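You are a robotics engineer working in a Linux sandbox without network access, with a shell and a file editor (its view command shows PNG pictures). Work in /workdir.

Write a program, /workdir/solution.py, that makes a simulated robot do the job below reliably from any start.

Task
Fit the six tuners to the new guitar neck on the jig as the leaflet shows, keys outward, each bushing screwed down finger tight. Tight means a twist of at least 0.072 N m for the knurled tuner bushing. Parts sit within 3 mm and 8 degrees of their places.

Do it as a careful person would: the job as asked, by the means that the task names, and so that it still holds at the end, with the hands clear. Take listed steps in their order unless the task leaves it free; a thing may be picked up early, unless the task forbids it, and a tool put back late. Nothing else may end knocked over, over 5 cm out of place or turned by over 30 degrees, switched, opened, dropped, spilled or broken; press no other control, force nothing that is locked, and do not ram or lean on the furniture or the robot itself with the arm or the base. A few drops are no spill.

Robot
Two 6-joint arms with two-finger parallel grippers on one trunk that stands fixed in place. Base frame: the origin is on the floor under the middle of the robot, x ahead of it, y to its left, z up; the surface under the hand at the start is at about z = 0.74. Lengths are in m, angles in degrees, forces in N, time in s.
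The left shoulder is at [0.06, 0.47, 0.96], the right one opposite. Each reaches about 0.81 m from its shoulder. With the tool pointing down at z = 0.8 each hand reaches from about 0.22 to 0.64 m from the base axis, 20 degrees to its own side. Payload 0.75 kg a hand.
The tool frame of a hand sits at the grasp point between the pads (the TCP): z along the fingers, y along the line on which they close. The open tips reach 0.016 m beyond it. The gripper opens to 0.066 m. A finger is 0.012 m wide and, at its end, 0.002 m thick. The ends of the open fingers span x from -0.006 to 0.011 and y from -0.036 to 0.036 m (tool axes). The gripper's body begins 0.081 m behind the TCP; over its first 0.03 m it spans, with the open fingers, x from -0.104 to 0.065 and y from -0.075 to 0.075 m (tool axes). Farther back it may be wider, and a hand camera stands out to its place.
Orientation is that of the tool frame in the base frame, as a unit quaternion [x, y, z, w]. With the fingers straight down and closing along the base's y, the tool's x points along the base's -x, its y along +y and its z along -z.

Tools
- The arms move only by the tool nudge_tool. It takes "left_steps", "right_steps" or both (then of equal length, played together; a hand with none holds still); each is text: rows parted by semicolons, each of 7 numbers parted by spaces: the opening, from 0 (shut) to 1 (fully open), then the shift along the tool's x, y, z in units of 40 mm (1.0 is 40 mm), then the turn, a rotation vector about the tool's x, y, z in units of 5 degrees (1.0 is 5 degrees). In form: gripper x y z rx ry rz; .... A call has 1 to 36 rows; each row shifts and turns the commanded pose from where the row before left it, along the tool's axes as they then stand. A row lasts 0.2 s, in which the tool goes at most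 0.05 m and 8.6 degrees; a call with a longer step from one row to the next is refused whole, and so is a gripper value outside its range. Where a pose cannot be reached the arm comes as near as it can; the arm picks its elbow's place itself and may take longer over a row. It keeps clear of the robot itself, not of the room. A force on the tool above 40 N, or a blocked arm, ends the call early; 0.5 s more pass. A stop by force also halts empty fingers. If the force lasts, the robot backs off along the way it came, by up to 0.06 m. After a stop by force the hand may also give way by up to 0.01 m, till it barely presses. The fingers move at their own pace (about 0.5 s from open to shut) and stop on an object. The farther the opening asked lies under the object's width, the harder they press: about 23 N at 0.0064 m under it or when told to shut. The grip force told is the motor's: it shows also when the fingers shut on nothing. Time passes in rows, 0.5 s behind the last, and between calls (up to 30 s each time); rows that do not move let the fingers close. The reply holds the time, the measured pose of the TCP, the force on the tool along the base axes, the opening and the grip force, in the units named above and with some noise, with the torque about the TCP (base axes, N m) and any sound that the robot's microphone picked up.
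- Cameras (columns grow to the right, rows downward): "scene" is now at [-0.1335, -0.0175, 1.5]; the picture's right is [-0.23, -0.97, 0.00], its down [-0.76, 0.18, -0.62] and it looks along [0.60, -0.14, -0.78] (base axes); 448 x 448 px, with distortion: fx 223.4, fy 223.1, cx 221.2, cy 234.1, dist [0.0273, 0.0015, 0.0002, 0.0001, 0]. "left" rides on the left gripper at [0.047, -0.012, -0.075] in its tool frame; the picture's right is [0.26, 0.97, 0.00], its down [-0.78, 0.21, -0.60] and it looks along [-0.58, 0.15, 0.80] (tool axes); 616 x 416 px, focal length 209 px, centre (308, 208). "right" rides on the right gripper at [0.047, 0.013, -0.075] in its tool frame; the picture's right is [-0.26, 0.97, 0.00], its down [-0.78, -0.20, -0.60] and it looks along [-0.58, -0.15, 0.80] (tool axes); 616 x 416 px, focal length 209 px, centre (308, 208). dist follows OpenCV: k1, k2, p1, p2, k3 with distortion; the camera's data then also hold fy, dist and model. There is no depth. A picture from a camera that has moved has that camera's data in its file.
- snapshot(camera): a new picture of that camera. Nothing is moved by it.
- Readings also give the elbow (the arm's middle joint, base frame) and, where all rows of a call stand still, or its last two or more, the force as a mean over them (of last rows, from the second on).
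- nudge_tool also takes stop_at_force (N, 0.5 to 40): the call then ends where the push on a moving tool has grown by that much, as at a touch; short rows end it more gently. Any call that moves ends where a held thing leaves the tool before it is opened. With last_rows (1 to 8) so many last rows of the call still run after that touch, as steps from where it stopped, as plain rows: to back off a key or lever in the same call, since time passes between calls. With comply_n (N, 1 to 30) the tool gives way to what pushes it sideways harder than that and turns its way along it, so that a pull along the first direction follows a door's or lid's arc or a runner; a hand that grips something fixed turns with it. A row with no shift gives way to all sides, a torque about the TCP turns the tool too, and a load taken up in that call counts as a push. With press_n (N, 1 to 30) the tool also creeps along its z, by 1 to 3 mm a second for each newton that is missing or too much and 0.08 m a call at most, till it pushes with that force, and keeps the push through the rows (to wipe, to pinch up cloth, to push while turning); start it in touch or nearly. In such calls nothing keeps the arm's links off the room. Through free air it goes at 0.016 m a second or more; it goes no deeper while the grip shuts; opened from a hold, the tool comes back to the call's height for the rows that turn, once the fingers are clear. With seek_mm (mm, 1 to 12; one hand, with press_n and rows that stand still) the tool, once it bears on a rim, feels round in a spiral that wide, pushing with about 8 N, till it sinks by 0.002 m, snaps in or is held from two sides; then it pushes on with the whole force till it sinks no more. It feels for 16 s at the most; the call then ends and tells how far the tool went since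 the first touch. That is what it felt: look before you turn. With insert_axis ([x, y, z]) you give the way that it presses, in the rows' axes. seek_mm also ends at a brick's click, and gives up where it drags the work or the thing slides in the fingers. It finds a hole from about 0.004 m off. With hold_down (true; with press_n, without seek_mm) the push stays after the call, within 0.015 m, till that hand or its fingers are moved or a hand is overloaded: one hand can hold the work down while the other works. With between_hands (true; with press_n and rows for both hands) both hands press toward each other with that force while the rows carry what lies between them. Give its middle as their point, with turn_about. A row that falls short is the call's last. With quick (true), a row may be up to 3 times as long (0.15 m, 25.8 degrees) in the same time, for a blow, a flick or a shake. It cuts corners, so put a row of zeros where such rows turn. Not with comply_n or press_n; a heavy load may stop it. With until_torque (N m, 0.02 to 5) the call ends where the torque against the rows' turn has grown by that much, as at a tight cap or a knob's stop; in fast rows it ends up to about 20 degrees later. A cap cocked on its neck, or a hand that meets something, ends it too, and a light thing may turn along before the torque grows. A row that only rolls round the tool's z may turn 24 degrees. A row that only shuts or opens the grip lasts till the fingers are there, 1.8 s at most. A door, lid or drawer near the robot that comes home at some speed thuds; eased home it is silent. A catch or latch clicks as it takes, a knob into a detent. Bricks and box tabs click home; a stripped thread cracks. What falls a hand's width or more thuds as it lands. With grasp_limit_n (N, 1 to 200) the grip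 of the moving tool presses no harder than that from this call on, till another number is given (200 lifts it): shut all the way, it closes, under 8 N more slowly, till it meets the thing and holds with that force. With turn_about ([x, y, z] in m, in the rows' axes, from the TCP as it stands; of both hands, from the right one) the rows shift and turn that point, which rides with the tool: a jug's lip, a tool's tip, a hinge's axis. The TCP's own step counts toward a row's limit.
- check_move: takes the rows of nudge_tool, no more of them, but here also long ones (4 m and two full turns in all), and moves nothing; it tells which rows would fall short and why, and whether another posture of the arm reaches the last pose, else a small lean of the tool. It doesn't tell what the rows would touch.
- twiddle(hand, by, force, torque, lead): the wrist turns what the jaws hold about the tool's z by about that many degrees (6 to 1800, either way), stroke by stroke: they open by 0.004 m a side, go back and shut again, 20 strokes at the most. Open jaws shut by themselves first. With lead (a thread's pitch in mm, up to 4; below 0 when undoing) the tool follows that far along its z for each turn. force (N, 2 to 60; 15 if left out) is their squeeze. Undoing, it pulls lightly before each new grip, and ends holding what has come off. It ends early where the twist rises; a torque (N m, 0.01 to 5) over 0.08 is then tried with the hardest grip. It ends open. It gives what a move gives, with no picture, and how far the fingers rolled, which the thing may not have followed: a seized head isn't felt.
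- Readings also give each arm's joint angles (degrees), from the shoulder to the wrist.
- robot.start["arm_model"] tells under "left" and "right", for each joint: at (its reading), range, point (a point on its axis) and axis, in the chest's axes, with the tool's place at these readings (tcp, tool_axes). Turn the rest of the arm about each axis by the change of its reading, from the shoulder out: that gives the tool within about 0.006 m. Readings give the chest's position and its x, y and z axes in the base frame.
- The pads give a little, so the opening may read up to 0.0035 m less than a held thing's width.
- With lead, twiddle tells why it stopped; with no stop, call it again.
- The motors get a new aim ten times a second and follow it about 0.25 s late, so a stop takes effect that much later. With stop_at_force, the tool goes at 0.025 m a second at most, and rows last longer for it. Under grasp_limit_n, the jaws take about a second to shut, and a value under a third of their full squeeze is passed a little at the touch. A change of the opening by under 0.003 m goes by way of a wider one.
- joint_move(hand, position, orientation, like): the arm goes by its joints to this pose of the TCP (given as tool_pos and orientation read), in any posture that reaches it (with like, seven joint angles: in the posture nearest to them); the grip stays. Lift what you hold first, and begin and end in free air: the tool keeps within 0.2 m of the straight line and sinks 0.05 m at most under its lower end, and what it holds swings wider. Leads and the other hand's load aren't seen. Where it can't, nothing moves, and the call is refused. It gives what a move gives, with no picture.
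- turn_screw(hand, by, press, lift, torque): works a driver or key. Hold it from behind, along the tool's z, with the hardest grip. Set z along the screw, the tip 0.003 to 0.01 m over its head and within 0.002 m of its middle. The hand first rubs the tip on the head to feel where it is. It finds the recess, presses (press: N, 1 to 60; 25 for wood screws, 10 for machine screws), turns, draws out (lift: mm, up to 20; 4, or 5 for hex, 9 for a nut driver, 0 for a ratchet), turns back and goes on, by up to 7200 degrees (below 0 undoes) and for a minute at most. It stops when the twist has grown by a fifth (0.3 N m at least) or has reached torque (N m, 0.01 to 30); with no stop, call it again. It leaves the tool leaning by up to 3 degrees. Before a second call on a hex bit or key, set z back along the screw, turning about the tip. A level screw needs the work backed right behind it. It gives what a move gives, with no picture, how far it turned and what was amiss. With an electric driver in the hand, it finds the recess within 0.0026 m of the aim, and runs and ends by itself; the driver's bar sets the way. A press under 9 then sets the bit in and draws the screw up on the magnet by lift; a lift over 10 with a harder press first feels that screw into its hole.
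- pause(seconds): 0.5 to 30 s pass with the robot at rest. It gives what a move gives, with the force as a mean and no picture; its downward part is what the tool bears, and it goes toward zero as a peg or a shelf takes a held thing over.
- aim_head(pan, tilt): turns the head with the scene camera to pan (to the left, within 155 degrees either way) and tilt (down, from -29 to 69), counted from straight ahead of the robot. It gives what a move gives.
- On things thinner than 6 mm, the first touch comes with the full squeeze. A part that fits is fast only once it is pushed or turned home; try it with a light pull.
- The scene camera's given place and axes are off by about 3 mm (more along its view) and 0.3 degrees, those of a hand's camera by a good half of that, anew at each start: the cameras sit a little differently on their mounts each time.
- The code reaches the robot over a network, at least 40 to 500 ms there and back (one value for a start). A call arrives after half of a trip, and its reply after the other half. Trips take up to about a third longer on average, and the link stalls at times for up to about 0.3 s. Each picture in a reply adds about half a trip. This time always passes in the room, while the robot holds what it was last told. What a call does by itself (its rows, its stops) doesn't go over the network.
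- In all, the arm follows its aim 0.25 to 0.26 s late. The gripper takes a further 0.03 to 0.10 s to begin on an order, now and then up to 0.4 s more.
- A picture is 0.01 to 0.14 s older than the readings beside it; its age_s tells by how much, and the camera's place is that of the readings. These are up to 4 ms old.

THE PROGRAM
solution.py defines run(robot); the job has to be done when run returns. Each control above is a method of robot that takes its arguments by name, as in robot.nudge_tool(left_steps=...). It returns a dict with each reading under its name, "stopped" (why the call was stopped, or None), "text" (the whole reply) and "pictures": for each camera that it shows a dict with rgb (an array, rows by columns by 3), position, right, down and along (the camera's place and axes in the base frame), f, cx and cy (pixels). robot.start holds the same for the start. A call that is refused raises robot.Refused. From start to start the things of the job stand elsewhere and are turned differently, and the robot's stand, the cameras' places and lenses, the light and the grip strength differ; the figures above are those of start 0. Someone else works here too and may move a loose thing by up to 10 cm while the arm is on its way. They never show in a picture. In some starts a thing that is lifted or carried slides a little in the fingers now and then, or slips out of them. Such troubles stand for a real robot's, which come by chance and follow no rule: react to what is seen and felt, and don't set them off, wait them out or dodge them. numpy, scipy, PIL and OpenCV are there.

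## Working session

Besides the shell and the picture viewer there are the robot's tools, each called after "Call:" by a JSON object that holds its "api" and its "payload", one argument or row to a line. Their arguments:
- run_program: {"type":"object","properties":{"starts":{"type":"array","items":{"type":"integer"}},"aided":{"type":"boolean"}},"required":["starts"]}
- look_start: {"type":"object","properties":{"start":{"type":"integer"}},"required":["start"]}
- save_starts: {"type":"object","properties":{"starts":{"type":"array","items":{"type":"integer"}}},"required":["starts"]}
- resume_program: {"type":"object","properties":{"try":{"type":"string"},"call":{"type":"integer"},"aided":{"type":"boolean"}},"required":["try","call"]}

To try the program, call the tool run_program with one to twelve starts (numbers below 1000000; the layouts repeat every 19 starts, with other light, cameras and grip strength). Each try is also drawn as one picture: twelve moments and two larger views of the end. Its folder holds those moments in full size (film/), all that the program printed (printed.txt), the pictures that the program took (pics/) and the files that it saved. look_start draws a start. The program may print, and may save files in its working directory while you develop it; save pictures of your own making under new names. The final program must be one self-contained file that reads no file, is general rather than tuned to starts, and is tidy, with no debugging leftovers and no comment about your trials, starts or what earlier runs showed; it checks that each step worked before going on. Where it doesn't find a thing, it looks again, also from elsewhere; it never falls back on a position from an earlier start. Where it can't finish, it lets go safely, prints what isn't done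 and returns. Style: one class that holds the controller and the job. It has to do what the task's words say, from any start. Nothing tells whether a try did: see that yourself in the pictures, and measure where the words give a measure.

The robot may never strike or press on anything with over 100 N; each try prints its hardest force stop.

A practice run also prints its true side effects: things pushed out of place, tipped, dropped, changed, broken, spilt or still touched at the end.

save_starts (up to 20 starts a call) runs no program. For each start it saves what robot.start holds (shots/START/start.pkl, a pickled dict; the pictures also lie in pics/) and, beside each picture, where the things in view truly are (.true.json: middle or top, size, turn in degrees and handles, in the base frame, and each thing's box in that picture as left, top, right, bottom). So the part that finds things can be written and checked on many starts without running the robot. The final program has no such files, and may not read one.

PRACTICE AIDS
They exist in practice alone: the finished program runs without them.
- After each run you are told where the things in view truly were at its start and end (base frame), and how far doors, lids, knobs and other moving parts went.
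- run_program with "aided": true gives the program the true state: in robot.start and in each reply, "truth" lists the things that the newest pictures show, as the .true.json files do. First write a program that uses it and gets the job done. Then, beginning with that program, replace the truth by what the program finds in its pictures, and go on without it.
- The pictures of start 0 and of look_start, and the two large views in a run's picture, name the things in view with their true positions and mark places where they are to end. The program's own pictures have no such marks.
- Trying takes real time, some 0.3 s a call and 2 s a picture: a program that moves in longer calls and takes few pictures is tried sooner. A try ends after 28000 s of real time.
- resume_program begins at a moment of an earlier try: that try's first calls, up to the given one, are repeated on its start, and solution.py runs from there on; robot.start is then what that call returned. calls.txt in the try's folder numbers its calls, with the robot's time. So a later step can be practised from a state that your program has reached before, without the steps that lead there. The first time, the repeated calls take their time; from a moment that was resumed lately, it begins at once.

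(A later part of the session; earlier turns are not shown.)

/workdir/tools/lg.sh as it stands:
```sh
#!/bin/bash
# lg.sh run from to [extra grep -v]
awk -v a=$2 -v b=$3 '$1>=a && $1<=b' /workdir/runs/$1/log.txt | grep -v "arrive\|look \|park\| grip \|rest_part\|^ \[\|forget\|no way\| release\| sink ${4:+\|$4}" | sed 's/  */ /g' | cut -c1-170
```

```bash
cd /workdir; tools/lg.sh 027_start64 85 300
```

```text
 88 188 252 recognise [view40 view41] tuner [222.5 251.8 747. ] -> [[219 241 774]/89 0.4613] 
 88 188 253 recognise [view40 view41] bushing [222.5 251.8 747. ] -> [[237 247 747]/81 0.5089] 
 88 188 253 inspect [329. 329.9 747. ]
 92 194 261 recognise [view42 view43] tuner [329. 329.9 747. ] -> [[343 304 738]/179 0.7358] 
 92 194 261 recognise [view42 view43] bushing [329. 329.9 747. ] -> [[336 326 743]/103 0.5816] 
 92 194 261 CHECKPOINT 92 cpu 34 rss 339 jig [0.495, -0.325, 0.759] yaw -90.0
 92 194 261 fit_one tuner 1
 92 194 261 route tuner@[475 73 751]/0 [ 518 -108 761]/180 -> leg(right n1 c1.3 [ 518 -110 798]/35) 0.1s
 92 194 261 route tuner@[576 24 739]/0 [ 518 -108 761]/180 -> leg(right n1 c2.2 [ 515 -109 798]/46) 0.0s
 92 194 261 route tuner@[273 73 739]/0 [ 518 -108 761]/180 -> leg(right n1 c0.5 [ 519 -108 798]/20) 0.1s
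 92 194 262 route tuner@[343 304 738]/1 [ 518 -108 761]/180 -> leg(left n1 c3.4 [ 515 -104 797]/51) 0.1s
 92 194 262 pick tuner@[273 73 739]/0 leg(right n1 c0.5 [ 519 -108 798]/20) [ 518 -108 761]/180
 95 203 271 sight right tuner@[272 74 738]/0 -> 0.001837 [272 74 738]/180 truth [0.267, 0.084, 0.76] yaw 22.0 tilt 0 z [0.74, 0.781]
 95 203 271 seize right tuner@[272 74 738]/0 [ 0 0 37]/20 0.0188
 102 210 280 measure_grip right view45 2 -> 0.7121 pinch [ 2.9 -0.2 8. ] axis [-32.8 -0.4 -94.5]
 102 210 280 route tuner@[272 74 738]/0 [ 518 -108 761]/180 right -> leg(right n1 c-0.5 [ 518 -108 798]/19) 0.0s
 102 210 280 insert right [ 518 -108 798]/19 1
 103 216 287 feel_for_seat right [ 518 -108 798]/19 1
 104 216 288 measure_grip right view46 1 -> 0.8272 pinch [2.8 0.2 8.1] axis [-33.2 0.5 -94.3]
 108 219 293 measure_grip right view47 1 -> 0.8353 pinch [ 3.3 -0. 7.1] axis [-31.4 -0.5 -95. ]
 108 219 293 push_home right 1
 112 224 299 seated tuner@[ 519 -107 762]/1 view48 -> [ 519 -107 761]/180 fit 0.75 (-0.1 0.3 0.1 | -0.4 -0.1 0.0) truth [0.533, -0.109, 0.781] yaw -89.0 tilt 0 z [0.761, 
 112 224 299 CHECKPOINT 112 cpu 35 rss 339 jig [0.495, -0.325, 0.759] yaw -90.0
 112 224 299 fit_one tuner 5
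 112 224 299 route tuner@[475 73 751]/0 [ 471 -150 761]/180 -> leg(right n1 c1.8 [ 470 -147 798]/41) 0.1s
 112 224 299 route tuner@[516 264 741]/0 [ 471 -150 761]/180 -> leg(left n1 c4.1 [ 468 -144 802]/51) 0.1s
 112 224 299 route tuner@[577 238 740]/0 [ 471 -150 761]/180 -> leg(left n1 c4.2 [ 468 -144 802]/51) 0.1s
 112 224 300 route tuner@[343 304 738]/1 [ 471 -150 761]/180 -> leg(left n1 c4.3 [ 468 -144 802]/51) 0.1s
 112 224 300 pick tuner@[475 73 751]/0 leg(right n1 c1.8 [ 470 -147 798]/41) [ 471 -150 761]/180
 114 228 304 sight right tuner@[475 74 752]/0 -> 0.001422 [475 74 752]/180 truth [0.485, 0.063, 0.772] yaw -133.0 tilt 0 z [0.752, 0.793]
 114 228 304 seize right tuner@[475 74 752]/0 [ 2 -3 37]/41 0.0188
 125 239 315 measure_grip right view50 2 -> 0.7087 pinch [2.9 0.1 8.5] axis [-64.3 0.6 -76.6]
 125 239 315 route tuner@[475 74 752]/0 [ 471 -150 761]/180 right -> leg(right n1 c0.1 [ 469 -147 797]/40) 0.0s
 125 239 315 insert right [ 469 -147 797]/40 5
 126 247 324 feel_for_seat right [ 469 -147 797]/40 5
 127 247 326 measure_grip right view51 1 -> 0.2762 pinch [2.9 0.1 8.5] axis [-64.3 0.6 -76.6]
 127 247 326 measure_grip right view51 2.5 -> 0.2636 pinch [2.9 0.1 8.5] axis [-64.3 0.6 -76.6]
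 127 247 326 measure_grip right view51 4 -> 0.3018 pinch [2.9 0.1 8.5] axis [-64.3 0.6 -76.6]
 127 247 326 MISHAP feel_for_seat the tuner does not sit in the fingers as it should
 127 247 326 COMPLAIN the tuner does not sit in the fingers as it should
 127 247 326 CHECKPOINT 127 cpu 37 rss 339 jig [0.495, -0.325, 0.759] yaw -90.0
 127 247 326 put_aside right
 133 255 339 lose tuner@[ 496 -273 760]/0
 133 255 339 CHECKPOINT 133 cpu 37 rss 339 jig [0.495, -0.325, 0.759] yaw -90.0
 133 255 339 fit_one tuner 5
 135 260 345 inspect [ 517.5 -285. 768. ]
 139 270 358 recognise [view53 view54] tuner [ 517.5 -285. 768. ] -> [[ 522 -291 770]/76 0.4831] 
 139 270 358 recognise [view53 view54] bushing [ 517.5 -285. 768. ] -> [[ 510 -297 773]/76 0.4156] 
 139 270 358 inspect [ 508.5 -297.1 768. ]
 143 279 370 recognise [view55 view56] tuner [ 508.5 -297.1 768. ] -> [[ 521 -291 773]/74 0.4793] 
 143 279 371 recognise [view55 view56] bushing [ 508.5 -297.1 768. ] -> [[ 518 -277 778]/67 0.4582] 
 143 279 371 inspect [ 507. -312.2 768. ]
 147 287 379 recognise [view57 view58] tuner [ 507. -312.2 768. ] -> [[ 521 -291 774]/73 0.5811] 
 147 287 380 recognise [view57 view58] bushing [ 507. -312.2 768. ] -> [[ 496 -310 764]/108 0.3532] 
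 147 287 380 route tuner@[516 264 741]/0 [ 471 -150 761]/180 -> leg(left n1 c4.3 [ 466 -141 798]/51) 0.1s
 147 287 380 route tuner@[577 238 740]/0 [ 471 -150 761]/180 -> leg(left n1 c4.5 [ 466 -141 798]/51) 0.1s
 147 287 380 route tuner@[343 304 738]/1 [ 471 -150 761]/180 -> leg(left n1 c4.4 [ 469 -146 797]/51) 0.1s
 147 287 380 route tuner@[ 521 -291 774]/107 [ 471 -150 761]/180 -> leg(right n1 c11.2 [ 475 -163 794]/46) 0.1s
 147 287 380 pick tuner@[516 264 741]/0 leg(left n1 c4.3 [ 466 -141 798]/51) [ 471 -150 761]/180
 150 297 390 sight left tuner@[516 264 740]/0 -> 0.001439 [516 264 740]/180 truth [0.504, 0.266, 0.76] yaw 76.0 tilt 0 z [0.74, 0.781]
 150 297 390 seize left tuner@[516 264 740]/0 [ 5 -8 37]/51 0.0188
 157 304 397 measure_grip left view60 2 -> 0.762 pinch [ 1.4 -0.2 14.8] axis [-76.4 -0.9 -64.5]
 157 304 397 route tuner@[516 264 740]/0 [ 471 -150 761]/180 left -> leg(left n1 c1.6 [ 467 -140 800]/50) 0.0s
 157 304 397 insert left [ 467 -140 800]/50 5
 158 310 402 feel_for_seat left [ 467 -140 800]/50 5
 159 310 404 measure_grip left view61 1 -> 0.7703 pinch [ 1.4 -0.2 14.9] axis [-76.9 -0.5 -63.9]
 169 318 416 measure_grip left view62 1 -> 0.728 pinch [ 1.5 -0.3 14.9] axis [-76.4 -0.3 -64.5]
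 169 318 416 push_home left 5
 173 323 422 seated tuner@[ 471 -150 762]/0 view63 -> [ 471 -149 760]/180 fit 0.67 (-0.0 0.3 -0.5 | 0.1 -0.2 0.6) truth [0.457, -0.152, 0.781] yaw 90.0 tilt 0 z [0.761, 0
 173 323 422 CHECKPOINT 173 cpu 45 rss 339 jig [0.495, -0.325, 0.759] yaw -90.0
 173 323 422 lay_neck
 175 325 425 seated tuner@[ 471 -150 762]/0 view64 -> [ 471 -149 761]/179 fit 0.80 (-0.1 0.1 -0.4 | -0.4 -0.4 0.2) truth [0.457, -0.152, 0.781] yaw 90.0 tilt 0 z [0.761, 
 175 325 425 seated tuner@[ 519 -107 762]/1 view64 -> [ 519 -107 760]/180 fit 0.80 (0.2 0.3 -0.7 | -0.3 0.1 -0.1) truth [0.533, -0.109, 0.781] yaw -89.0 tilt 0 z [0.761, 
 175 325 425 take_neck
 184 336 442 watch_neck 3 -> None [-143.7 11.7 36.4 -167.7 12.2 34.6] hold (-0.3 -0.8 -0.5 | -0.4 -0.0 -0.3) [0.339, -0.324, 0.817] yaw -93.0 tilt 0 z [0.803, 0.831]
 184 336 442 carry_neck [494 -65 767]/180
 187 338 449 watch_neck 1.5 -> None [-145. 9.5 52. -171. 10.1 55.8] hold (-0.4 -0.8 -1.0 | -0.4 0.1 -0.4) [0.336, -0.327, 0.835] yaw -93.0 tilt 1 z [0.817, 0.853]
 190 341 460 watch_neck 1.5 -> None [-2.8 -0.8 49.4 -5.1 -0.8 52.4] hold (-1.2 -1.3 -0.1 | -0.4 0.1 -0.3) [0.491, -0.338, 0.832] yaw -90.0 tilt 1 z [0.814, 0.849]
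 190 341 460 align_neck 39 0.0015
 198 347 474 watch_neck 1 -> None [-0.2 0.2 37.3 -2.4 0.2 39.6] hold (-0.3 -1.0 0.2 | -0.3 0.1 -0.4) [0.493, -0.337, 0.819] yaw -90.0 tilt 0 z [0.802, 0.835]
 206 354 487 watch_neck 1 -> None [-0.7 -0.1 38.7 0.1 -0.1 39.6] hold (-0.2 -1.1 0.5 | -0.3 0.1 -0.3) [0.495, -0.338, 0.82] yaw -90.0 tilt 0 z [0.804, 0.835]
 206 354 487 sink_neck 22
 209 355 494 watch_neck 1 -> None [-1.2 0.2 21.2 0.2 0.2 22.2] hold (-0.4 -0.9 0.1 | -0.3 0.2 -0.3) [0.494, -0.337, 0.802] yaw -90.0 tilt 0 z [0.787, 0.818]
 209 355 494 align_neck 14 0.001
 215 360 505 watch_neck 1 -> None [-0.1 -0. 13.7 -0.5 -0. 15. ] hold (-0.7 -1.0 0.2 | -0.2 0.2 -0.4) [0.495, -0.338, 0.795] yaw -90.0 tilt 0 z [0.779, 0.81]
 215 360 505 sink_neck -3
 218 361 513 watch_neck 1 -> None [ 8. 0.4 17.2 0.6 0.7 0.4] hold (-0.6 -1.1 -0.6 | -1.8 0.4 -0.2) [0.499, -0.337, 0.79] yaw -91.0 tilt 2 z [0.766, 0.813]
 218 361 513 sink_neck -3
 223 363 525 watch_neck 1 -> None [ 7.3 0.4 17.8 2.2 0.7 -0.6] hold (-0.8 -0.6 -10.5 | -2.0 -0.7 -0.1) [0.5, -0.337, 0.79] yaw -91.0 tilt 2 z [0.766, 0.813]
 223 363 525 align_neck 14 0.001
 227 367 543 watch_neck 1 -> None [ 1.2 -1.1 11.4 -1.7 -1.1 15.6] hold (-0.3 0.0 -10.8 | -1.7 -0.9 0.1) [0.495, -0.339, 0.794] yaw -90.0 tilt 1 z [0.776, 0.812]
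 235 373 572 watch_neck 1 -> None [-1.9 -0.8 6.7 -2.4 -0.7 16.3] hold (1.6 0.5 -8.9 | -0.6 -1.4 0.3) [0.493, -0.338, 0.791] yaw -90.0 tilt 1 z [0.77, 0.812]
 239 376 584 watch_neck 1 -> None [-0.2 0.5 14.5 2.5 0.5 17.5] hold (-0.1 0.3 -10.6 | -0.4 -1.0 0.1) [0.496, -0.337, 0.796] yaw -90.0 tilt 1 z [0.779, 0.813]
 245 381 597 watch_neck 1 -> None [-0.3 0.3 13.5 0.8 0.4 15.2] hold (-0.3 0.3 -10.6 | -0.3 -1.0 0.0) [0.495, -0.337, 0.795] yaw -90.0 tilt 0 z [0.779, 0.811]
 245 381 597 sink_neck -3
 248 382 603 watch_neck 1 -> None [ 5.9 0.3 17. 2.1 0.5 0.4] hold (-0.5 -0.4 -11.6 | -2.0 -1.2 0.1) [0.499, -0.338, 0.789] yaw -90.0 tilt 2 z [0.766, 0.812]
 248 382 603 sink_neck -3
 249 384 609 ! joint_move stopped (right hand): the force on the tool passed its limit at 40 N (the readings are from after the stop); the commanded pose is now the measu
 251 384 613 watch_neck 1 -> None [ 9. 0.2 17.4 2.3 0.5 0.5] hold (-0.2 0.0 -12.3 | -1.9 -1.4 0.2) [0.501, -0.338, 0.79] yaw -91.0 tilt 2 z [0.766, 0.813]
 251 384 613 align_neck 14 0.001
 255 387 622 watch_neck 1 -> None [-0.5 -0.5 14.7 0.6 -0.5 12.2] hold (-0.4 -0.1 -11.8 | -2.1 -1.3 0.1) [0.495, -0.338, 0.794] yaw -90.0 tilt 0 z [0.779, 0.808]
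 255 387 622 sink_neck -3
 258 389 629 watch_neck 1 -> None [-0.4 -0.5 15.4 1.2 -0.3 1.7] hold (-0.1 -0.5 -12.7 | -3.2 -1.3 0.1) [0.495, -0.338, 0.789] yaw -90.0 tilt 1 z [0.769, 0.81]
 258 389 629 sink_neck -3
 259 391 631 ! joint_move stopped (right hand): the force on the tool passed its limit at 46 N (the readings are from after the stop); the commanded pose is now the measu
 261 391 635 watch_neck 1 -> None [-1.1 -0.3 15.2 2.1 -0.1 2.4] hold (-0.2 -0.5 -12.7 | -3.1 -1.3 0.1) [0.495, -0.338, 0.789] yaw -90.0 tilt 1 z [0.769, 0.81]
 261 391 635 align_neck 14 0.001
 267 395 649 watch_neck 1 -> None [-0.5 -0.5 6.5 -0.9 -0.4 16.5] hold (0.7 0.5 -10.9 | -2.0 -1.7 0.1) [0.494, -0.338, 0.791] yaw -90.0 tilt 1 z [0.77, 0.812]
 267 395 649 sink_neck -3
 270 397 656 watch_neck 1 -> None [-2.5 -0.8 11. -0.9 -0.7 6.3] hold (-0.2 -1.0 -12.8 | -3.8 -1.4 0.0) [0.493, -0.338, 0.789] yaw -90.0 tilt 1 z [0.773, 0.805]
 270 397 656 sink_neck -3
 271 399 658 ! joint_move stopped (right hand): the force on the tool passed its limit at 45 N (the readings are from after the stop); the commanded pose is now the measu
 273 399 662 watch_neck 1 -> None [-2.8 -0.9 11.3 -0.3 -0.8 6.1] hold (-0.3 -0.8 -12.8 | -3.9 -1.4 0.0) [0.493, -0.338, 0.789] yaw -90.0 tilt 1 z [0.773, 0.806]
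 273 399 662 align_neck 14 0.001
 279 404 673 watch_neck 1 -> None [ 0.5 -1.1 7.2 0.7 -1. 19.8] hold (-0.6 -0.2 -12.3 | -2.6 -1.4 0.0) [0.495, -0.338, 0.793] yaw -90.0 tilt 1 z [0.771, 0.815]
 287 410 689 watch_neck 1 -> None [-0.2 -0.1 8.6 -1. -0. 18. ] hold (0.7 0.1 -11.2 | -1.6 -1.3 0.1) [0.494, -0.337, 0.793] yaw -90.0 tilt 1 z [0.773, 0.814]
 287 410 689 sink_neck -3
 290 412 696 watch_neck 1 -> None [-1.1 0.2 11.5 0.5 0.2 5.5] hold (-0.1 -0.4 -12.7 | -3.0 -1.4 -0.0) [0.495, -0.337, 0.789] yaw -90.0 tilt 1 z [0.773, 0.806]
 290 412 696 sink_neck -3
 291 414 700 ! joint_move stopped (right hand): the force on the tool passed its limit at 46 N (the readings are from after the stop); the commanded pose is now the measu
 293 414 703 watch_neck 1 -> None [-2. 0.3 11.5 1.6 0.3 6. ] hold (-0.0 -0.5 -12.7 | -3.0 -1.4 -0.1) [0.495, -0.337, 0.789] yaw -90.0 tilt 0 z [0.773, 0.805]
 293 414 703 MISHAP lay_neck the neck does not go down
 293 414 703 COMPLAIN the neck does not go down
 293 414 703 CHECKPOINT 293 cpu 52 rss 339 jig [0.495, -0.325, 0.759] yaw -90.0
 293 414 703 return_neck
 295 417 707 carry_neck [352 -52 767]/180
 298 418 712 watch_neck 1.5 -> None [-5. -1.5 41.4 0.5 -1. 64.3] hold (0.1 -0.1 -12.5 | -0.9 -1.6 -0.2) [0.493, -0.338, 0.833] yaw -89.0 tilt 3 z [0.805, 0.861]
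```

```bash
cd /workdir; tools/lg.sh 027_start69 1 625 | cut -c1-130 | head -150
```

```text
 28 58 63 inspect [531.6 290.1 759. ]
 32 66 75 recognise [view12 view13] tuner [531.6 290.1 759. ] -> [[558 304 752]/179 0.7885] 
 32 66 76 recognise [view12 view13] bushing [531.6 290.1 759. ] -> [[551 300 758]/73 0.4144] 
 32 66 76 inspect [512.6 228.9 759. ]
 36 76 91 recognise [view14 view15] tuner [512.6 228.9 759. ] -> [[524 194 781]/57 0.2924] 
 36 76 93 recognise [view14 view15] bushing [512.6 228.9 759. ] -> [[513 228 753]/180 0.9347] 
 36 76 93 inspect [463.4 -5.4 747. ]
 40 92 112 recognise [view16 view17] tuner [463.4 -5.4 747. ] -> [[484 -6 763]/102 0.2543] 
 40 92 114 recognise [view16 view17] bushing [463.4 -5.4 747. ] -> [[463 -6 740]/180 0.8907] 
 40 92 114 inspect [491.1 350.1 759. ]
 44 100 126 recognise [view18 view19] tuner [491.1 350.1 759. ] -> [[464 340 751]/179 0.6381] 
 44 100 127 recognise [view18 view19] bushing [491.1 350.1 759. ] -> [[478 343 756]/87 0.4265] 
 44 100 128 inspect [609.6 383.1 747. ]
 48 113 143 recognise [view20 view21] tuner [609.6 383.1 747. ] -> [[597 348 762]/88 0.3314] 
 48 113 144 recognise [view20 view21] bushing [609.6 383.1 747. ] -> [[606 382 740]/180 0.9385] 
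 48 113 144 inspect [473. 273.6 759. ]
 52 120 157 recognise [view22 view23] tuner [473. 273.6 759. ] -> [[474 269 752]/179 0.7174] 
 52 120 159 recognise [view22 view23] bushing [473. 273.6 759. ] -> [[482 272 763]/84 0.4698] 
 52 120 159 inspect [654.5 326.1 747. ]
 56 136 176 recognise [view24 view25] tuner [654.5 326.1 747. ] -> [[630 342 741]/179 0.7177] 
 56 136 176 recognise [view24 view25] bushing [654.5 326.1 747. ] -> [[648 330 741]/92 0.3868] 
 56 136 176 inspect [405.3 396.6 747. ]
 60 143 185 recognise [view26 view27] tuner [405.3 396.6 747. ] -> [[398 366 751]/180 0.2889] 
 60 143 186 recognise [view26 view27] bushing [405.3 396.6 747. ] -> [[405 395 740]/180 0.9495] 
 60 143 187 inspect [348.4 386. 747. ]
 64 150 195 recognise [view28 view29] tuner [348.4 386. 747. ] -> [[315 399 739]/180 0.6986] 
 64 150 196 recognise [view28 view29] bushing [348.4 386. 747. ] -> [[348 387 756]/0 0.8249] 
 64 150 196 inspect [337.9 417.5 747. ]
 68 157 204 recognise [view30 view31] tuner [337.9 417.5 747. ] -> [[316 398 738]/180 0.6705] 
 68 157 205 recognise [view30 view31] bushing [337.9 417.5 747. ] -> [[341 412 743]/136 0.3887] 
 68 157 205 inspect [350. 187.9 759. ]
 72 164 214 recognise [view32 view33] tuner [350. 187.9 759. ] -> [[351 190 751]/180 0.6528] 
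 72 164 215 recognise [view32 view33] bushing [350. 187.9 759. ] -> [[355 192 760]/88 0.6539] 
 72 164 215 inspect [295.9 -11.4 747. ]
 76 175 228 recognise [view34 view35] tuner [295.9 -11.4 747. ] -> [[281 -3 776]/82 0.3391] 
 76 175 228 recognise [view34 view35] bushing [295.9 -11.4 747. ] -> [[297 -12 739]/180 0.9357] 
 76 175 228 inspect [329.3 216.6 747. ]
 80 182 238 recognise [view36 view37] tuner [329.3 216.6 747. ] -> [[350 190 751]/180 0.7899] 
 80 182 238 recognise [view36 view37] bushing [329.3 216.6 747. ] -> [[330 210 741]/180 0.4216] 
 80 182 238 inspect [338.5 198.7 747. ]
 84 189 248 recognise [view38 view39] tuner [338.5 198.7 747. ] -> [[350 190 751]/179 0.7623] 
 84 189 248 recognise [view38 view39] bushing [338.5 198.7 747. ] -> [[351 193 753]/180 0.6349] 
 84 189 248 inspect [571.8 310. 759. ]
 88 202 262 recognise [view40 view41] tuner [571.8 310. 759. ] -> [[614 319 766]/75 0.2659] 
 88 202 262 recognise [view40 view41] bushing [571.8 310. 759. ] -> [[581 320 757]/134 0.2232] 
 88 202 262 inspect [483. 256.5 759. ]
 92 209 272 recognise [view42 view43] tuner [483. 256.5 759. ] -> [[474 252 771]/66 0.1061] 
 92 209 272 recognise [view42 view43] bushing [483. 256.5 759. ] -> [[476 265 752]/180 0.06298] 
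 92 209 272 inspect [313.1 413.5 747. ]
 96 216 280 recognise [view44 view45] tuner [313.1 413.5 747. ] -> [[285 393 769]/88 0.373] 
 96 216 281 recognise [view44 view45] bushing [313.1 413.5 747. ] -> [[315 408 740]/180 0.2424] 
 96 216 281 inspect [466.9 255.4 759. ]
 100 224 289 recognise [view46 view47] tuner [466.9 255.4 759. ] -> [[485 224 755]/144 0.1974] 
 100 224 289 recognise [view46 view47] bushing [466.9 255.4 759. ] -> [[454 264 763]/36 0.1618] 
 100 224 289 inspect [552.6 318.2 759. ]
 104 233 300 recognise [view48 view49] tuner [552.6 318.2 759. ] -> [[559 356 781]/72 0.2612] 
 104 233 301 recognise [view48 view49] bushing [552.6 318.2 759. ] -> [[548 309 764]/86 0.198] 
 104 233 301 inspect [557.1 288.2 759. ]
 108 244 314 recognise [view50 view51] tuner [557.1 288.2 759. ] -> [[603 287 762]/88 0.1896] 
 108 244 314 recognise [view50 view51] bushing [557.1 288.2 759. ] -> [[550 295 769]/56 0.2376] 
 108 244 314 inspect [352.8 204.8 759. ]
 112 252 325 recognise [view52 view53] tuner [352.8 204.8 759. ] -> [[350 189 751]/179 0.6643] 
 112 252 326 recognise [view52 view53] bushing [352.8 204.8 759. ] -> [[348 185 757]/91 0.6853] 
 112 252 326 inspect [522.7 216.2 759. ]
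 116 263 339 recognise [view54 view55] tuner [522.7 216.2 759. ] -> [[537 187 773]/98 0.2941] 
 116 263 339 recognise [view54 view55] bushing [522.7 216.2 759. ] -> [[514 227 752]/180 0.5708] 
 123 286 360 inspect [322.9 203. 747. ]
 128 298 372 recognise [view59 view60] tuner [322.9 203. 747. ] -> [[350 189 751]/180 0.7917] 
 128 298 373 recognise [view59 view60] bushing [322.9 203. 747. ] -> [[330 209 741]/180 0.4255] 
 139 322 397 inspect [487.4 277.9 759. ]
 144 332 412 recognise [view66 view67] tuner [487.4 277.9 759. ] -> [[504 278 751]/180 0.2628] 
 144 332 412 recognise [view66 view67] bushing [487.4 277.9 759. ] -> [[479 274 749]/158 0.3276] 
 144 332 412 inspect [705.6 505.1 747. ]
 148 349 437 recognise [view68 view69] tuner [705.6 505.1 747. ] -> [[717 513 750]/90 0.4621] 
 148 349 438 recognise [view68 view69] bushing [705.6 505.1 747. ] -> [[731 522 743]/89 0.491] 
 148 349 438 inspect [330.2 392.4 747. ]
 152 357 447 recognise [view70 view71] tuner [330.2 392.4 747. ] -> [[344 357 757]/79 0.3461] 
 152 357 447 recognise [view70 view71] bushing [330.2 392.4 747. ] -> [[322 409 755]/0 0.3233] 
 152 357 447 inspect [468.2 355.9 759. ]
 156 364 457 recognise [view72 view73] tuner [468.2 355.9 759. ] -> [[443 353 767]/90 0.3195] 
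 156 364 458 recognise [view72 view73] bushing [468.2 355.9 759. ] -> [[480 351 752]/180 0.5075] 
 156 364 458 inspect [615.2 347.9 747. ]
 160 377 476 recognise [view74 view75] tuner [615.2 347.9 747. ] -> [[605 356 772]/53 0.314] 
 160 377 477 recognise [view74 view75] bushing [615.2 347.9 747. ] -> [[607 347 760]/86 0.5669] 
 160 377 477 inspect [424.8 -26.4 779. ]
 164 391 497 recognise [view76 view77] tuner [424.8 -26.4 779. ] -> [[430 -42 790]/94 0.3161] 
 164 391 497 recognise [view76 view77] bushing [424.8 -26.4 779. ] -> [[431 -36 790]/53 0.3127] 
 164 391 497 inspect [354.3 -27.7 779. ]
 168 404 528 recognise [view78 view79] tuner [354.3 -27.7 779. ] -> [[365 -31 792]/180 0.3132] 
 168 404 528 recognise [view78 view79] bushing [354.3 -27.7 779. ] -> [[353 -24 786]/90 0.2735] 
 168 404 528 inspect [617.5 332.6 747. ]
 172 418 558 recognise [view80 view81] tuner [617.5 332.6 747. ] -> [[609 358 754]/85 0.3867] 
 172 418 558 recognise [view80 view81] bushing [617.5 332.6 747. ] -> [[618 343 763]/52 0.4291] 
 172 418 559 inspect [301.3 402.9 747. ]
 176 425 570 recognise [view82 view83] tuner [301.3 402.9 747. ] -> [[283 373 758]/86 0.3279] 
 176 425 570 recognise [view82 view83] bushing [301.3 402.9 747. ] -> [[315 406 737]/173 0.06723] 
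 176 425 570 inspect [272.8 362.6 747. ]
 180 432 582 recognise [view84 view85] tuner [272.8 362.6 747. ] -> [[281 350 746]/87 0.271] 
 180 432 583 recognise [view84 view85] bushing [272.8 362.6 747. ] -> [[267 365 740]/99 0.3415] 
 180 432 583 inspect [541.8 278.9 759. ]
 184 442 596 recognise [view86 view87] tuner [541.8 278.9 759. ] -> [[559 303 752]/179 0.5222] 
 184 442 597 recognise [view86 view87] bushing [541.8 278.9 759. ] -> [[529 286 766]/19 0.2449] 
 184 442 597 inspect [571.2 293.8 759. ]
 188 453 610 recognise [view88 view89] tuner [571.2 293.8 759. ] -> [[600 326 757]/135 0.2883] 
 188 453 611 recognise [view88 view89] bushing [571.2 293.8 759. ] -> [[566 309 747]/151 0.2738] 
 188 453 611 inspect [418.1 387.5 747. ]
 192 460 624 recognise [view90 view91] tuner [418.1 387.5 747. ] -> [[428 352 750]/77 0.4095] 
 192 460 624 recognise [view90 view91] bushing [418.1 387.5 747. ] -> [[407 395 740]/180 0.7026] 
 192 460 624 inspect [472.3 -17.7 747. ]
 196 474 640 recognise [view92 view93] tuner [472.3 -17.7 747. ] -> [[500 -6 792]/88 0.3152] 
 196 474 640 recognise [view92 view93] bushing [472.3 -17.7 747. ] -> [[491 -16 755]/156 0.226] 
 196 474 640 inspect [641.5 351.5 747. ]
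 200 489 659 recognise [view94 view95] tuner [641.5 351.5 747. ] -> [[618 356 760]/101 0.3459] 
 200 489 659 recognise [view94 view95] bushing [641.5 351.5 747. ] -> [[626 344 746]/94 0.4921] 
 200 489 659 inspect [704.4 270.4 747. ]
 204 504 676 recognise [view96 view97] tuner [704.4 270.4 747. ] -> [[728 261 754]/80 0.4273] 
 204 504 677 recognise [view96 view97] bushing [704.4 270.4 747. ] -> [[725 276 747]/104 0.5381] 
 204 504 677 inspect [476.3 330.6 759. ]
 208 511 685 recognise [view98 view99] tuner [476.3 330.6 759. ] -> [[492 360 781]/80 0.3045] 
 208 511 686 recognise [view98 view99] bushing [476.3 330.6 759. ] -> [[465 343 755]/108 0.245] 
 208 511 686 inspect [317.5 382.2 747. ]
 212 517 694 recognise [view100 view101] tuner [317.5 382.2 747. ] -> [[275 368 778]/85 0.469] 
 212 517 695 recognise [view100 view101] bushing [317.5 382.2 747. ] -> [[321 390 741]/141 0.4091] 
 212 517 695 inspect [449. 252.8 759. ]
 216 525 709 recognise [view102 view103] tuner [449. 252.8 759. ] -> [[476 268 751]/180 0.5388] 
 216 525 709 recognise [view102 view103] bushing [449. 252.8 759. ] -> [[457 265 760]/95 0.1901] 
 216 525 709 inspect [601.4 134. 747. ]
 220 540 723 recognise [view104 view105] tuner [601.4 134. 747. ] -> [[608 146 779]/88 0.1751] 
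 220 540 724 recognise [view104 view105] bushing [601.4 134. 747. ] -> [[577 159 764]/107 0.3317] 
 220 540 724 inspect [359.9 175.2 747. ]
 224 547 737 recognise [view106 view107] tuner [359.9 175.2 747. ] -> [[351 189 751]/179 0.5608] 
 224 547 737 recognise [view106 view107] bushing [359.9 175.2 747. ] -> [[348 186 757]/96 0.4932] 
 224 547 737 inspect [528.2 230.4 759. ]
 228 557 751 recognise [view108 view109] tuner [528.2 230.4 759. ] -> [[525 201 787]/48 0.2842] 
 228 557 752 recognise [view108 view109] bushing [528.2 230.4 759. ] -> [[515 227 752]/180 0.6377] 
 228 557 752 inspect [460.9 325.2 759. ]
 232 565 763 recognise [view110 view111] tuner [460.9 325.2 759. ] -> [[463 364 766]/90 0.3035] 
 232 565 763 recognise [view110 view111] bushing [460.9 325.2 759. ] -> [[465 345 758]/93 0.444] 
 232 565 763 inspect [369.7 -28.5 792.8]
 236 578 780 recognise [view112 view113] tuner [369.7 -28.5 792.8] -> [[356 -38 814]/82 0.4004] 
 236 578 781 recognise [view112 view113] bushing [369.7 -28.5 792.8] -> [[377 -28 798]/99 0.4217] 
 236 578 781 inspect [ 674.8 -203.5 777. ]
 241 597 803 recognise [view114 view115] tuner [ 674.8 -203.5 777. ] -> [[ 668 -231 788]/93 0.4097] 
 241 597 804 recognise [view114 view115] bushing [ 674.8 -203.5 777. ] -> [[ 661 -197 778]/98 0.4126] 
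 241 597 804 inspect [ 376.7 -351.2 799. ]
 245 605 816 recognise [view116 view117] tuner [ 376.7 -351.2 799. ] -> [[ 340 -356 795]/84 0.3914] 
 245 605 816 recognise [view116 view117] bushing [ 376.7 -351.2 799. ] -> [[ 368 -364 803]/90 0.3571] 
 245 605 816 inspect [344.4 403.5 747. ]
 250 615 833 recognise [view118 view119] tuner [344.4 403.5 747. ] -> [[317 398 740]/180 0.5199] 
 250 615 833 recognise [view118 view119] bushing [344.4 403.5 747. ] -> [[350 386 755]/0 0.5998] 
```

```bash
cd /workdir; tools/lg.sh 027_start69 250 660 | grep -n "bushing.*\[\[3[23][0-9] 2[01][0-9]\|fit_one\|CHECKP" | cut -c1-150; grep -n "forget" runs/027_start69/log.txt | head; cat runs/027_start69/printed.txt | head -20; ls runs/027_start69 runs/027_start69/pics | head -30; cat dev/harness.py
```

```text
32: 296 758 994 recognise [view140 view141] bushing [328.7 210.3 747. ] -> [[330 210 742]/180 0.4195] 
38: 304 777 1015 recognise [view144 view145] bushing [337.8 222.3 747. ] -> [[333 212 742]/180 0.4266] 
63: 391 1019 1266 CHECKPOINT 391 cpu 139 rss 544 jig [0.545, -0.175, 0.759] yaw -90.0
64: 391 1019 1266 fit_one tuner 1
67: 401 1040 1285 recognise [view190 view191] bushing [337.6 211.8 747. ] -> [[334 203 753]/122 0.5544] 
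70: 405 1048 1294 recognise [view192 view193] bushing [325.6 220.9 747. ] -> [[332 213 741]/180 0.4703] 
85: 478 1223 1463 recognise [view227 view228] bushing [322.1 206. 747. ] -> [[330 209 741]/180 0.4473] 
115: 524 1334 1586 recognise [view249 view250] bushing [322.2 205.9 747. ] -> [[332 213 742]/180 0.4486] 
118: 528 1343 1596 recognise [view251 view252] bushing [334.2 214.9 747. ] -> [[329 210 741]/180 0.413] 
121: 532 1350 1605 recognise [view253 view254] bushing [337.2 199.9 747. ] -> [[329 210 741]/180 0.4243] 
139: 613 1555 1809 recognise [view291 view292] bushing [322.1 223.8 747. ] -> [[322 206 746]/134 0.3555] 
161: 646 1613 1879 CHECKPOINT 646 cpu 198 rss 544 jig [0.545, -0.175, 0.759] yaw -90.0
162: 646 1613 1879 fit_one tuner 5
4:   7   11   12   forget [475.8 270.4 740. ]
322: 284  730  961   forget [475.8 270.4 740. ]
414: 391 1019 1266   forget [475.8 270.4 740. ]
528: 515 1313 1563   forget [475.8 270.4 740. ]
runs/027_start69:
calls.txt
ck_391.pkl
ck_646.pkl
ck_669.pkl
ck_718.pkl
ck_743.pkl
ck_882.pkl
film
film.png
log.txt
pics
printed.txt
solution.py
views.pkl

runs/027_start69/pics:
000_left.json
000_left.png
000_right.json
000_right.png
000_scene.json
000_scene.png
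009_scene.json
009_scene.png
011_right.json
011_right.png
014_right.json
014_right.png
017_right.json
import resource, os, pickle, time, traceback, copy
np.set_printoptions(precision=2, suppress=True, linewidth=200)
KIND={'machine head tuner':'tuner','knurled tuner bushing':'bushing','tuner jig':'jig','tuner board':'board','new guitar neck':'neck'}
def tpose(t):
    k=KIND[t['name']]; R=about(2,(t['yaw']+90)*DEG); c=np.array(t['centre'],float)
    if k=='tuner': return frame(R,c-R@[.0135,0,0]+[0,0,t['foot_top_z'][0]-c[2]])
    return frame(R,[c[0],c[1],t['foot_top_z'][0]])
def fmt(s): return '(%s | %s)'%(' '.join('%.1f'%(x/MM) for x in s[:3]),' '.join('%.1f'%(x/DEG) for x in s[3:]))
def brief(a):
    if isinstance(a,Record) and hasattr(a,'kind'): return '%s@%s/%.0f'%(a.kind,np.round(a.pose[:3,3]/MM).astype(int),tilt(a.pose)/DEG)
    if isinstance(a,np.ndarray) and a.shape==(4,4): return '%s/%.0f'%(np.round(a[:3,3]/MM).astype(int),180-tilt(a)/DEG)
    if isinstance(a,np.ndarray) and a.shape==(3,): return str(np.round(a/MM,1))
    if isinstance(a,np.ndarray) and a.size>50: return 'map'
    if isinstance(a,Record) and hasattr(a,'legs'): return 'leg(%s n%d c%.1f %s)'%(a.hand,a.legs,a.cost,brief(a.tool))
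    if isinstance(a,Record) and hasattr(a,'image'): return 'view%d'%a.number
    if isinstance(a,(float,np.floating)): return '%.4g'%a
    if isinstance(a,(tuple,list)): return '['+' '.join(map(brief,a[:6]))+']'
    return str(a)[:60]
T0=time.time()
class Spy:
    def __init__(s,robot,dev): s.r=robot; s.dev=dev; s.start=robot.start; s.Refused=robot.Refused
    def __getattr__(s,name):
        def f(**k):
            d=s.dev; d.calls+=1; r=getattr(s.r,name)(**k)
            if 'truth' in r: d.truth=r['truth']
            if 't' in r: d.t=r['t']
            if name!='snapshot':
                h='left' if 'left_steps' in k or k.get('hand')=='left' else 'right'
                extra=[l for l in r['text'].split('\n') if not l.startswith(('left','right','chest','t:','head'))]
                extra=[l for l in extra if not l.startswith('stops so')]
                if 'short' in r['text'] and not extra: extra=[l for l in r['text'].split('\n') if 'short' in l]
                if r['stopped'] or extra: d.note('  !',name,*(extra or [r['stopped']]))
                d.replies.append((d.calls,name,k,{a:b for a,b in r.items() if a not in('pictures','truth','text')}))
            return r
        return f
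class Dev(TunerFitter):
    TRACE=()
    def __init__(s,robot):
        s.calls=0; s.t=0; s.views=[]; s.replies=[]; s.truth=robot.start.get('truth'); s.depth=0; s.npic=0; s.folder=os.getcwd()
        s.logf=open('log.txt','w'); ck=globals().get('RESUME')
        if ck and 't' in robot.start and robot.start['t']>1:
            s.robot,s.reply=Spy(robot,s),robot.start; s.restore('/workdir/runs/'+(ck if isinstance(ck,str) else ck(robot.start['t'],int(s.folder.split('start')[-1].split('_')[0])))+'.pkl')
        else: super().__init__(Spy(robot,s))
    def note(s,*a): print('%4d %4.0f %4.0f'%(s.calls,s.t,time.time()-T0),' '*s.depth,*a,file=s.logf,flush=True)
    def snapshot(s,camera):
        v=super().snapshot(camera); s.npic+=1; v.number=s.npic; s.flush(); s.last=v; return v
    def flush(s):
        v=getattr(s,'last',None)
        if v is not None:
            s.views.append(dict(number=v.number,camera=v.camera,pose=v.pose,tool=getattr(v,'tool',None),focal=v.focal,centre=v.centre,call=s.calls,
                width=s.reply.get(v.camera+'_width'),joints=getattr(v,'joints',None),truth=getattr(v,'truth',None),**getattr(v,'then',{})))
        s.last=None
    def mark(s,v):
        v.truth=s.truth; v.then=dict(marks={n:s.pose(n) for n in s.origins},parts=[(p.kind,s.place_of(p),p.seat) for p in s.parts],agreement=dict(getattr(v,'agreement',{})),
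                    held=[i for i,p in enumerate(s.parts) if any(a.held is p for a in s.arms.values())])
    def order(s,control,**k):
        if getattr(s,'last',None) is not None and not hasattr(s.last,'then'): s.mark(s.last)
        return super().order(control,**k)
    def look(s,camera):
        t=time.process_time(); v=super().look(camera); s.note('look',v.number,camera,' '.join('%s%.2f'%(n[0],a) for n,a in v.agreement.items()),'%.1fs'%(time.process_time()-t)); return v
    def match_part(s,*a,**k):
        s.last_seated=r=super().match_part(*a,**k); return r
    def checkpoint(s,tag):
        D={k:v for k,v in vars(s).items() if k not in('robot','logf','views','replies','last','folder','npic','reply','search','last_stroke')}
        pickle.dump(D,open('ck_%s.pkl'%tag,'wb')); s.note('CHECKPOINT',tag,'cpu %.0f rss %d'%(time.process_time(),resource.getrusage(0).ru_maxrss/1024),s.tj())
    def complain(s,e):
        if not isinstance(e,Mishap): s.note('CRASH',traceback.format_exc())
        s.note('COMPLAIN',e); super().complain(e)
    def attempt(s,step):
        r=super().attempt(step); s.checkpoint(str(s.calls)); s.finish(); return r
    def restore(s,path):
        vars(s).update(pickle.load(open(path,'rb'))); s.depth=0; s.forget(s.pose('board')[:3,3])
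    def finish(s):
        if getattr(s,'last',None) is not None and not hasattr(s.last,'then'): s.mark(s.last)
        s.flush(); pickle.dump(dict(views=s.views,replies=s.replies),open('views.pkl','wb'))
    def true_part(s,kind,near):
        c=[t for t in s.truth or [] if KIND.get(t['name'])==kind]
        return min(c,key=lambda t:distance(t['centre'],near)) if c else None
    def tr(s,part):
        t=s.true_part(part.kind,carry(s.place_of(part),MIDDLE[part.kind])); return '%s yaw %s tilt %s z %s'%(t['centre'],t['yaw'],t['tilt'],t['foot_top_z']) if t else '-'
    def tj(s):
        t=[t for t in s.truth or [] if t['name']=='tuner jig']; return 'jig %s yaw %s'%(t[0]['centre'],t[0]['yaw']) if t else '-'
    def tn(s):
        t=[t for t in s.truth or [] if t['name']=='new guitar neck']; return '%s yaw %s tilt %s z %s'%(t[0]['centre'],t[0]['yaw'],t[0]['tilt'],t[0]['foot_top_z']) if t else '-'
def traced(name):
    inner=getattr(TunerFitter,name)
    def f(s,*a,**k):
        quiet=name in('arrive','sight','measure_grip','route','grip','recognise','rest_part','seated','watch_neck','stroke','stroke_arc')
        t0=time.process_time()
        if not quiet: s.note(name,*map(brief,a))
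        s.depth+=1
        try: r=inner(s,*a,**k)
        except Mishap as e:
            if not hasattr(e,'told'): e.told=1; s.note('MISHAP',name,e)
            raise
        finally: s.depth-=1
        if name=='arrive': s.arrived=s.tool(a[0])
        if quiet:
            more=''
            if name=='measure_grip': g=s.arms[a[0]].held; more='pinch %s axis %s'%(brief(carry(g.grip,PINCH_POINT[g.kind])),g.grip[:3,2].round(3)*100)
            if name=='grip': more='width %.1f force %.1f'%(s.reply[a[0]+'_width']/MM,s.reply[a[0]+'_finger_force'])
            if name=='seated': more='fit %.2f '%s.last_seated[1]+fmt(step_to(s.seat_pose(a[0].kind,a[0].seat),s.last_seated[0]))+' truth '+s.tr(a[0])
            if name=='watch_neck': more=str((s.neck_errors(s.neck_seat()).ravel()/MM).round(1))+' hold '+fmt(step_to(frame(leaning(90*DEG,0),NECK_BALANCE),inverse(s.arms['right'].held.grip)))+' '+s.tn()
            if name=='arrive': a=a[:2]; more=fmt(step_to(a[1],s.tool(a[0])))
            if name=='stroke':
                h=a[0]; rp,b,e=s.reply,s.arrived,s.tool(h); t=s.true_part('bushing',e[:3,3]); more='deg %.0f tq %.2f w %.1f/%.0f start %s end %s yaw %s z %s'%(r/DEG,rp[h+'_ft_torque'][2],rp[h+'_width']/MM,rp[h+'_finger_force'],brief(b[:3,3]-a[1][0][:3,3]),brief(e[:3,3]-a[1][-1][:3,3]),t and t['yaw'],t and t['foot_top_z'][0]); a=a[:1]
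            if name=='sight': more=brief(a[1].pose)+' truth '+s.tr(a[1])
            if name=='stroke_arc': more='%d deg, lean %.0f'%(ARC_STEP/DEG*(len(r[1])-1),180-tilt(r[1][0])/DEG); a=()
            if name=='route': more='%.1fs'%(time.process_time()-t0)
            if name!='rest_part': s.note(name,*map(brief,a),'->',brief(r) if name!='stroke' else '',more)
        return r
    setattr(Dev,name,f)
for _n in 'arrive sight measure_grip route grip pick release park inspect recognise rest_part seated fit_one insert set_down put_aside lose forget lay_neck screw_down sink watch_neck stroke take_neck carry_neck align_neck sink_neck check_neck find_neck return_neck stroke_arc uncover_pockets get_bearings inspect_work turn_bushing push_home dislodge any_grasp seize feel_for_seat'.split():
    if hasattr(TunerFitter,_n): traced(_n)
def run(robot):
    d=Dev(robot)
    try: experiment(d)
    except Exception: d.note(traceback.format_exc()); print(traceback.format_exc()[-400:])
    finally: d.finish()
```

```bash
cd /workdir; cat src/f_parts.py; cat dev/t26.py
```

```text
    # ------------------------------------------------------------ the small parts

    def place_of(self, part):
        """Where a part is now, be it loose, held or fitted."""
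        for hand, arm in self.arms.items():
            if arm.held is part:
                return self.tool(hand) @ part.grip
        return part.pose if part.seat is None else self.seat_pose(part.kind, part.seat)

    def seat_pose(self, kind, seat):
        """Where a tuner or a bushing belongs."""
        (x, y), (landmark, origin) = POCKETS[seat], SEAT_BASE[kind]
        return self.pose(landmark) @ frame(about(2, np.pi * (x < 0)), np.add(origin, (x, y, 0)) * MM)

    def neck_seat(self):
        return self.pose("jig") @ frame(origin=np.array([0, POCKETS[0][1], NECK_REST]) * MM)

    def pockets_covered(self):
        return distance(self.pose("neck")[:2, 3], self.neck_seat()[:2, 3]) < 0.085

    def bare(self, part):
        """The name of the shape that shows of a part: once it is fitted, the neck hides some of it."""
        if part.seat is None or not self.pockets_covered():
            return part.kind
        return "post" if part.kind == "tuner" else "head"

    def screen(self, view, point, part=None):
        """Marks the pixels in which the fingers, or parts other than one, may hide what lies at a point."""
        view.cover, eye = view.hidden.copy(), view.pose[:3, 3]
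        for other in self.parts:
            if other is not part and distance(self.place_of(other)[:3, 3], eye) < distance(point, eye) + 0.02:
                paint(view.cover, view, SHAPES[self.bare(other)].blocks, self.place_of(other), 1, grow=1)

    def clue(self, view, kind, pose):
        """A view with its maps, and the directions and places of the edges that a part shows in it."""
        edges = outline(SHAPES[kind], carry(inverse(pose), view.pose[:3, 3]))
        return view, self.maps(view), edge_directions(view, edges, pose), carry(pose, edges.points)

    def match_part(self, views, kind, pose, spread, starts=2):
        """The pose of a part, within a covariance, that fits some views best, and its fit."""
        step = hunt([self.clue(view, kind, pose) for view in views], pose[:3, 3], spread, self.generator)
        return max((fit_shape(views, SHAPES[kind], pose, spread, reaches, start)
                    for start, reaches in ((step, (3, 2, 2)), (0 * step, (5, 3, 2, 2)))[:starts]), key=SECOND)

    def range_part(self, views, kind, pose, eye, floor):
        """Slides a pose along the sight line from an eye to where it rests on the floor and suits the views."""
        shifts = np.arange(-30, 31)[:, None] * MM * unit(carry(pose, SHAPES[kind].corners.mean(0)) - eye)
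        scores = -0.012 * np.minimum(abs(clearance(kind, shifted(pose, shifts), floor)), 12 * MM) / MM
        for view, maps, ways, points in (self.clue(view, kind, pose) for view in views):
            scores += maps[ways, pixel_indices(view, frame(origin=shifts), points)].mean(1)
        return shifted(pose, shifts[scores.argmax()])

    def rest_part(self, views, kind, pose, floor):
        """Fits a part that rests on something near a pose, standing flat if it can; gives its pose and its fit."""
        options = [(pose, looseness((2, 2, 2), (4, 4, 4)), 0)]
        if len(views) == 1:
            options.append((pose, looseness((1.5, 1.5, 1), (1, 1, 1)), 0.05))
        if askew(pose) < 22 * DEG:
            bonus = 0.06 if len(views) > 1 else 0.09
            options.append((levelled(kind, pose, floor), looseness((2.5, 2.5, 0.5), (0.3, 0.3, 5)), bonus))
        results = []
        for start, spread, bonus in options:
            pose, fit = self.match_part(views, kind, start, spread)
            if len(views) > 1:
                play = looseness([0.6] * 3, [0.5] * 3)
                fit = np.mean([fit_shape([view], SHAPES[kind], pose, play, (2, 2, 2))[1] for view in views])
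            points = carry(pose, SHAPES[kind].points)
            shown = np.mean([shows(view, project(view, points), view.cover) for view in views])
            results.append((pose, fit + bonus - misplacement(kind, pose, floor) - max(0.5 - shown, 0)))
        return max(results, key=SECOND)

    def recognise(self, views, kind, point):
        """The pose of a part near a point that explains some views best, and its fit."""
        floor, tries = self.terrain(parts=False), []
        point = np.r_[point[:2], floor[cells(point + np.c_[ring(12 * MM), np.zeros(16)])].mean() + 9 * MM]
        for view in views:
            for pose in guesses(view, kind, point, 6):
                pose = self.range_part(views, kind, pose, view.pose[:3, 3], floor)
                pose, fit = self.match_part(views, kind, pose, looseness((2, 2, 2), (6, 6, 6)), 1)
                tries.append((pose, fit - misplacement(kind, pose, floor)))
        tries.sort(key=SECOND, reverse=True)
        return max((self.rest_part(views, kind, pose, floor) for pose, _ in tries[:3]), key=SECOND)

    def measure_grip(self, hand, view, doubt):
        """Measures how a part sits in the fingers; a small change of its distance from the camera is not believed."""
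        part = self.arms[hand].held
        pinch, axis = carry(part.grip, PINCH_POINT[part.kind]), part.grip[:3, 2]
        flat = unit(axis * (1, 0, 1))
        grip = shifted(swung(part.grip, np.cross(axis, flat), pinch), (0, -pinch[1], 0))
        pose = view.tool @ grip
        axes = view.tool[:3, :3] @ np.c_[np.cross((0, 1, 0), flat), (0, 1, 0), flat]
        pivot = pose[:3, :3] @ PINCH_POINT[part.kind]
        spread = looseness((doubt, 0.25, doubt), (1, 2.5 * doubt, 2.5 * doubt), axes, pivot)
        view.cover = np.zeros_like(view.hidden)
        paint(view.cover, view, view.fingers.blocks, view.tool, 1, grow=1)
        pose, fit = self.match_part([view], part.kind, pose, spread)
        if fit > PART_FIT:
            before, after = carry(view.tool, pinch), carry(pose, PINCH_POINT[part.kind])
            sight, blur = unit(after - view.pose[:3, 3]), DEPTH_BLUR[part.kind]
            part.grip = inverse(view.tool) @ shifted(pose, np.clip((before - after) @ sight, -blur, blur) * sight)
        return fit
from util import *
import sys,re
res={}
for run in sorted(glob.glob('/workdir/runs/%s_start*'%sys.argv[1])):
    V={v['number']:v for v in pickle.load(open(run+'/views.pkl','rb'))['views']}
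    for l in open(run+'/log.txt'):
        m=re.search(r'recognise \[view(\d+) view(\d+)\] (\w+) .*-> \[\[([-\d ]+)\]/(\d+) ([-\d.e]+)\]',l)
        if not m or int(m[2]) not in V: continue
        v=V[int(m[2])]; kind=m[3]; p=np.array(m[4].split(),float)*MM; fit=float(m[6])
        T=[t for n in (1,2) for t in V[int(m[n])]['truth'] or [] if KIND.get(t['name'])==kind]
        d=min([distance(t['centre'],p) for t in T],default=1)
        ok=d<(0.02 if kind=='bushing' else 0.04)
        res.setdefault((kind,ok),[]).append((fit,run[-2:],int(m[2]),(p/MM).astype(int).tolist(),180-int(m[5])))
for k,r in sorted(res.items()):
    f=np.array([x[0] for x in r]); print(k,len(f),dict(zip(np.arange(40,90,5).tolist(),np.histogram(f,np.arange(.4,.91,.05))[0].tolist())))
    if not k[1]: print('   ',sorted(r)[::-1][:7])
    else: print('   ',[x for x in sorted(r) if x[1]!='85'][:12])
from collections import defaultdict
g=defaultdict(list)
for f,run,n,p,t in res['bushing',True]:
    if run=='85' and n>176: g[tuple(np.round(np.array(p[:2])/15).astype(int)*15)].append(round(f,2))
for k,v in g.items(): print(k,v[:30])
```

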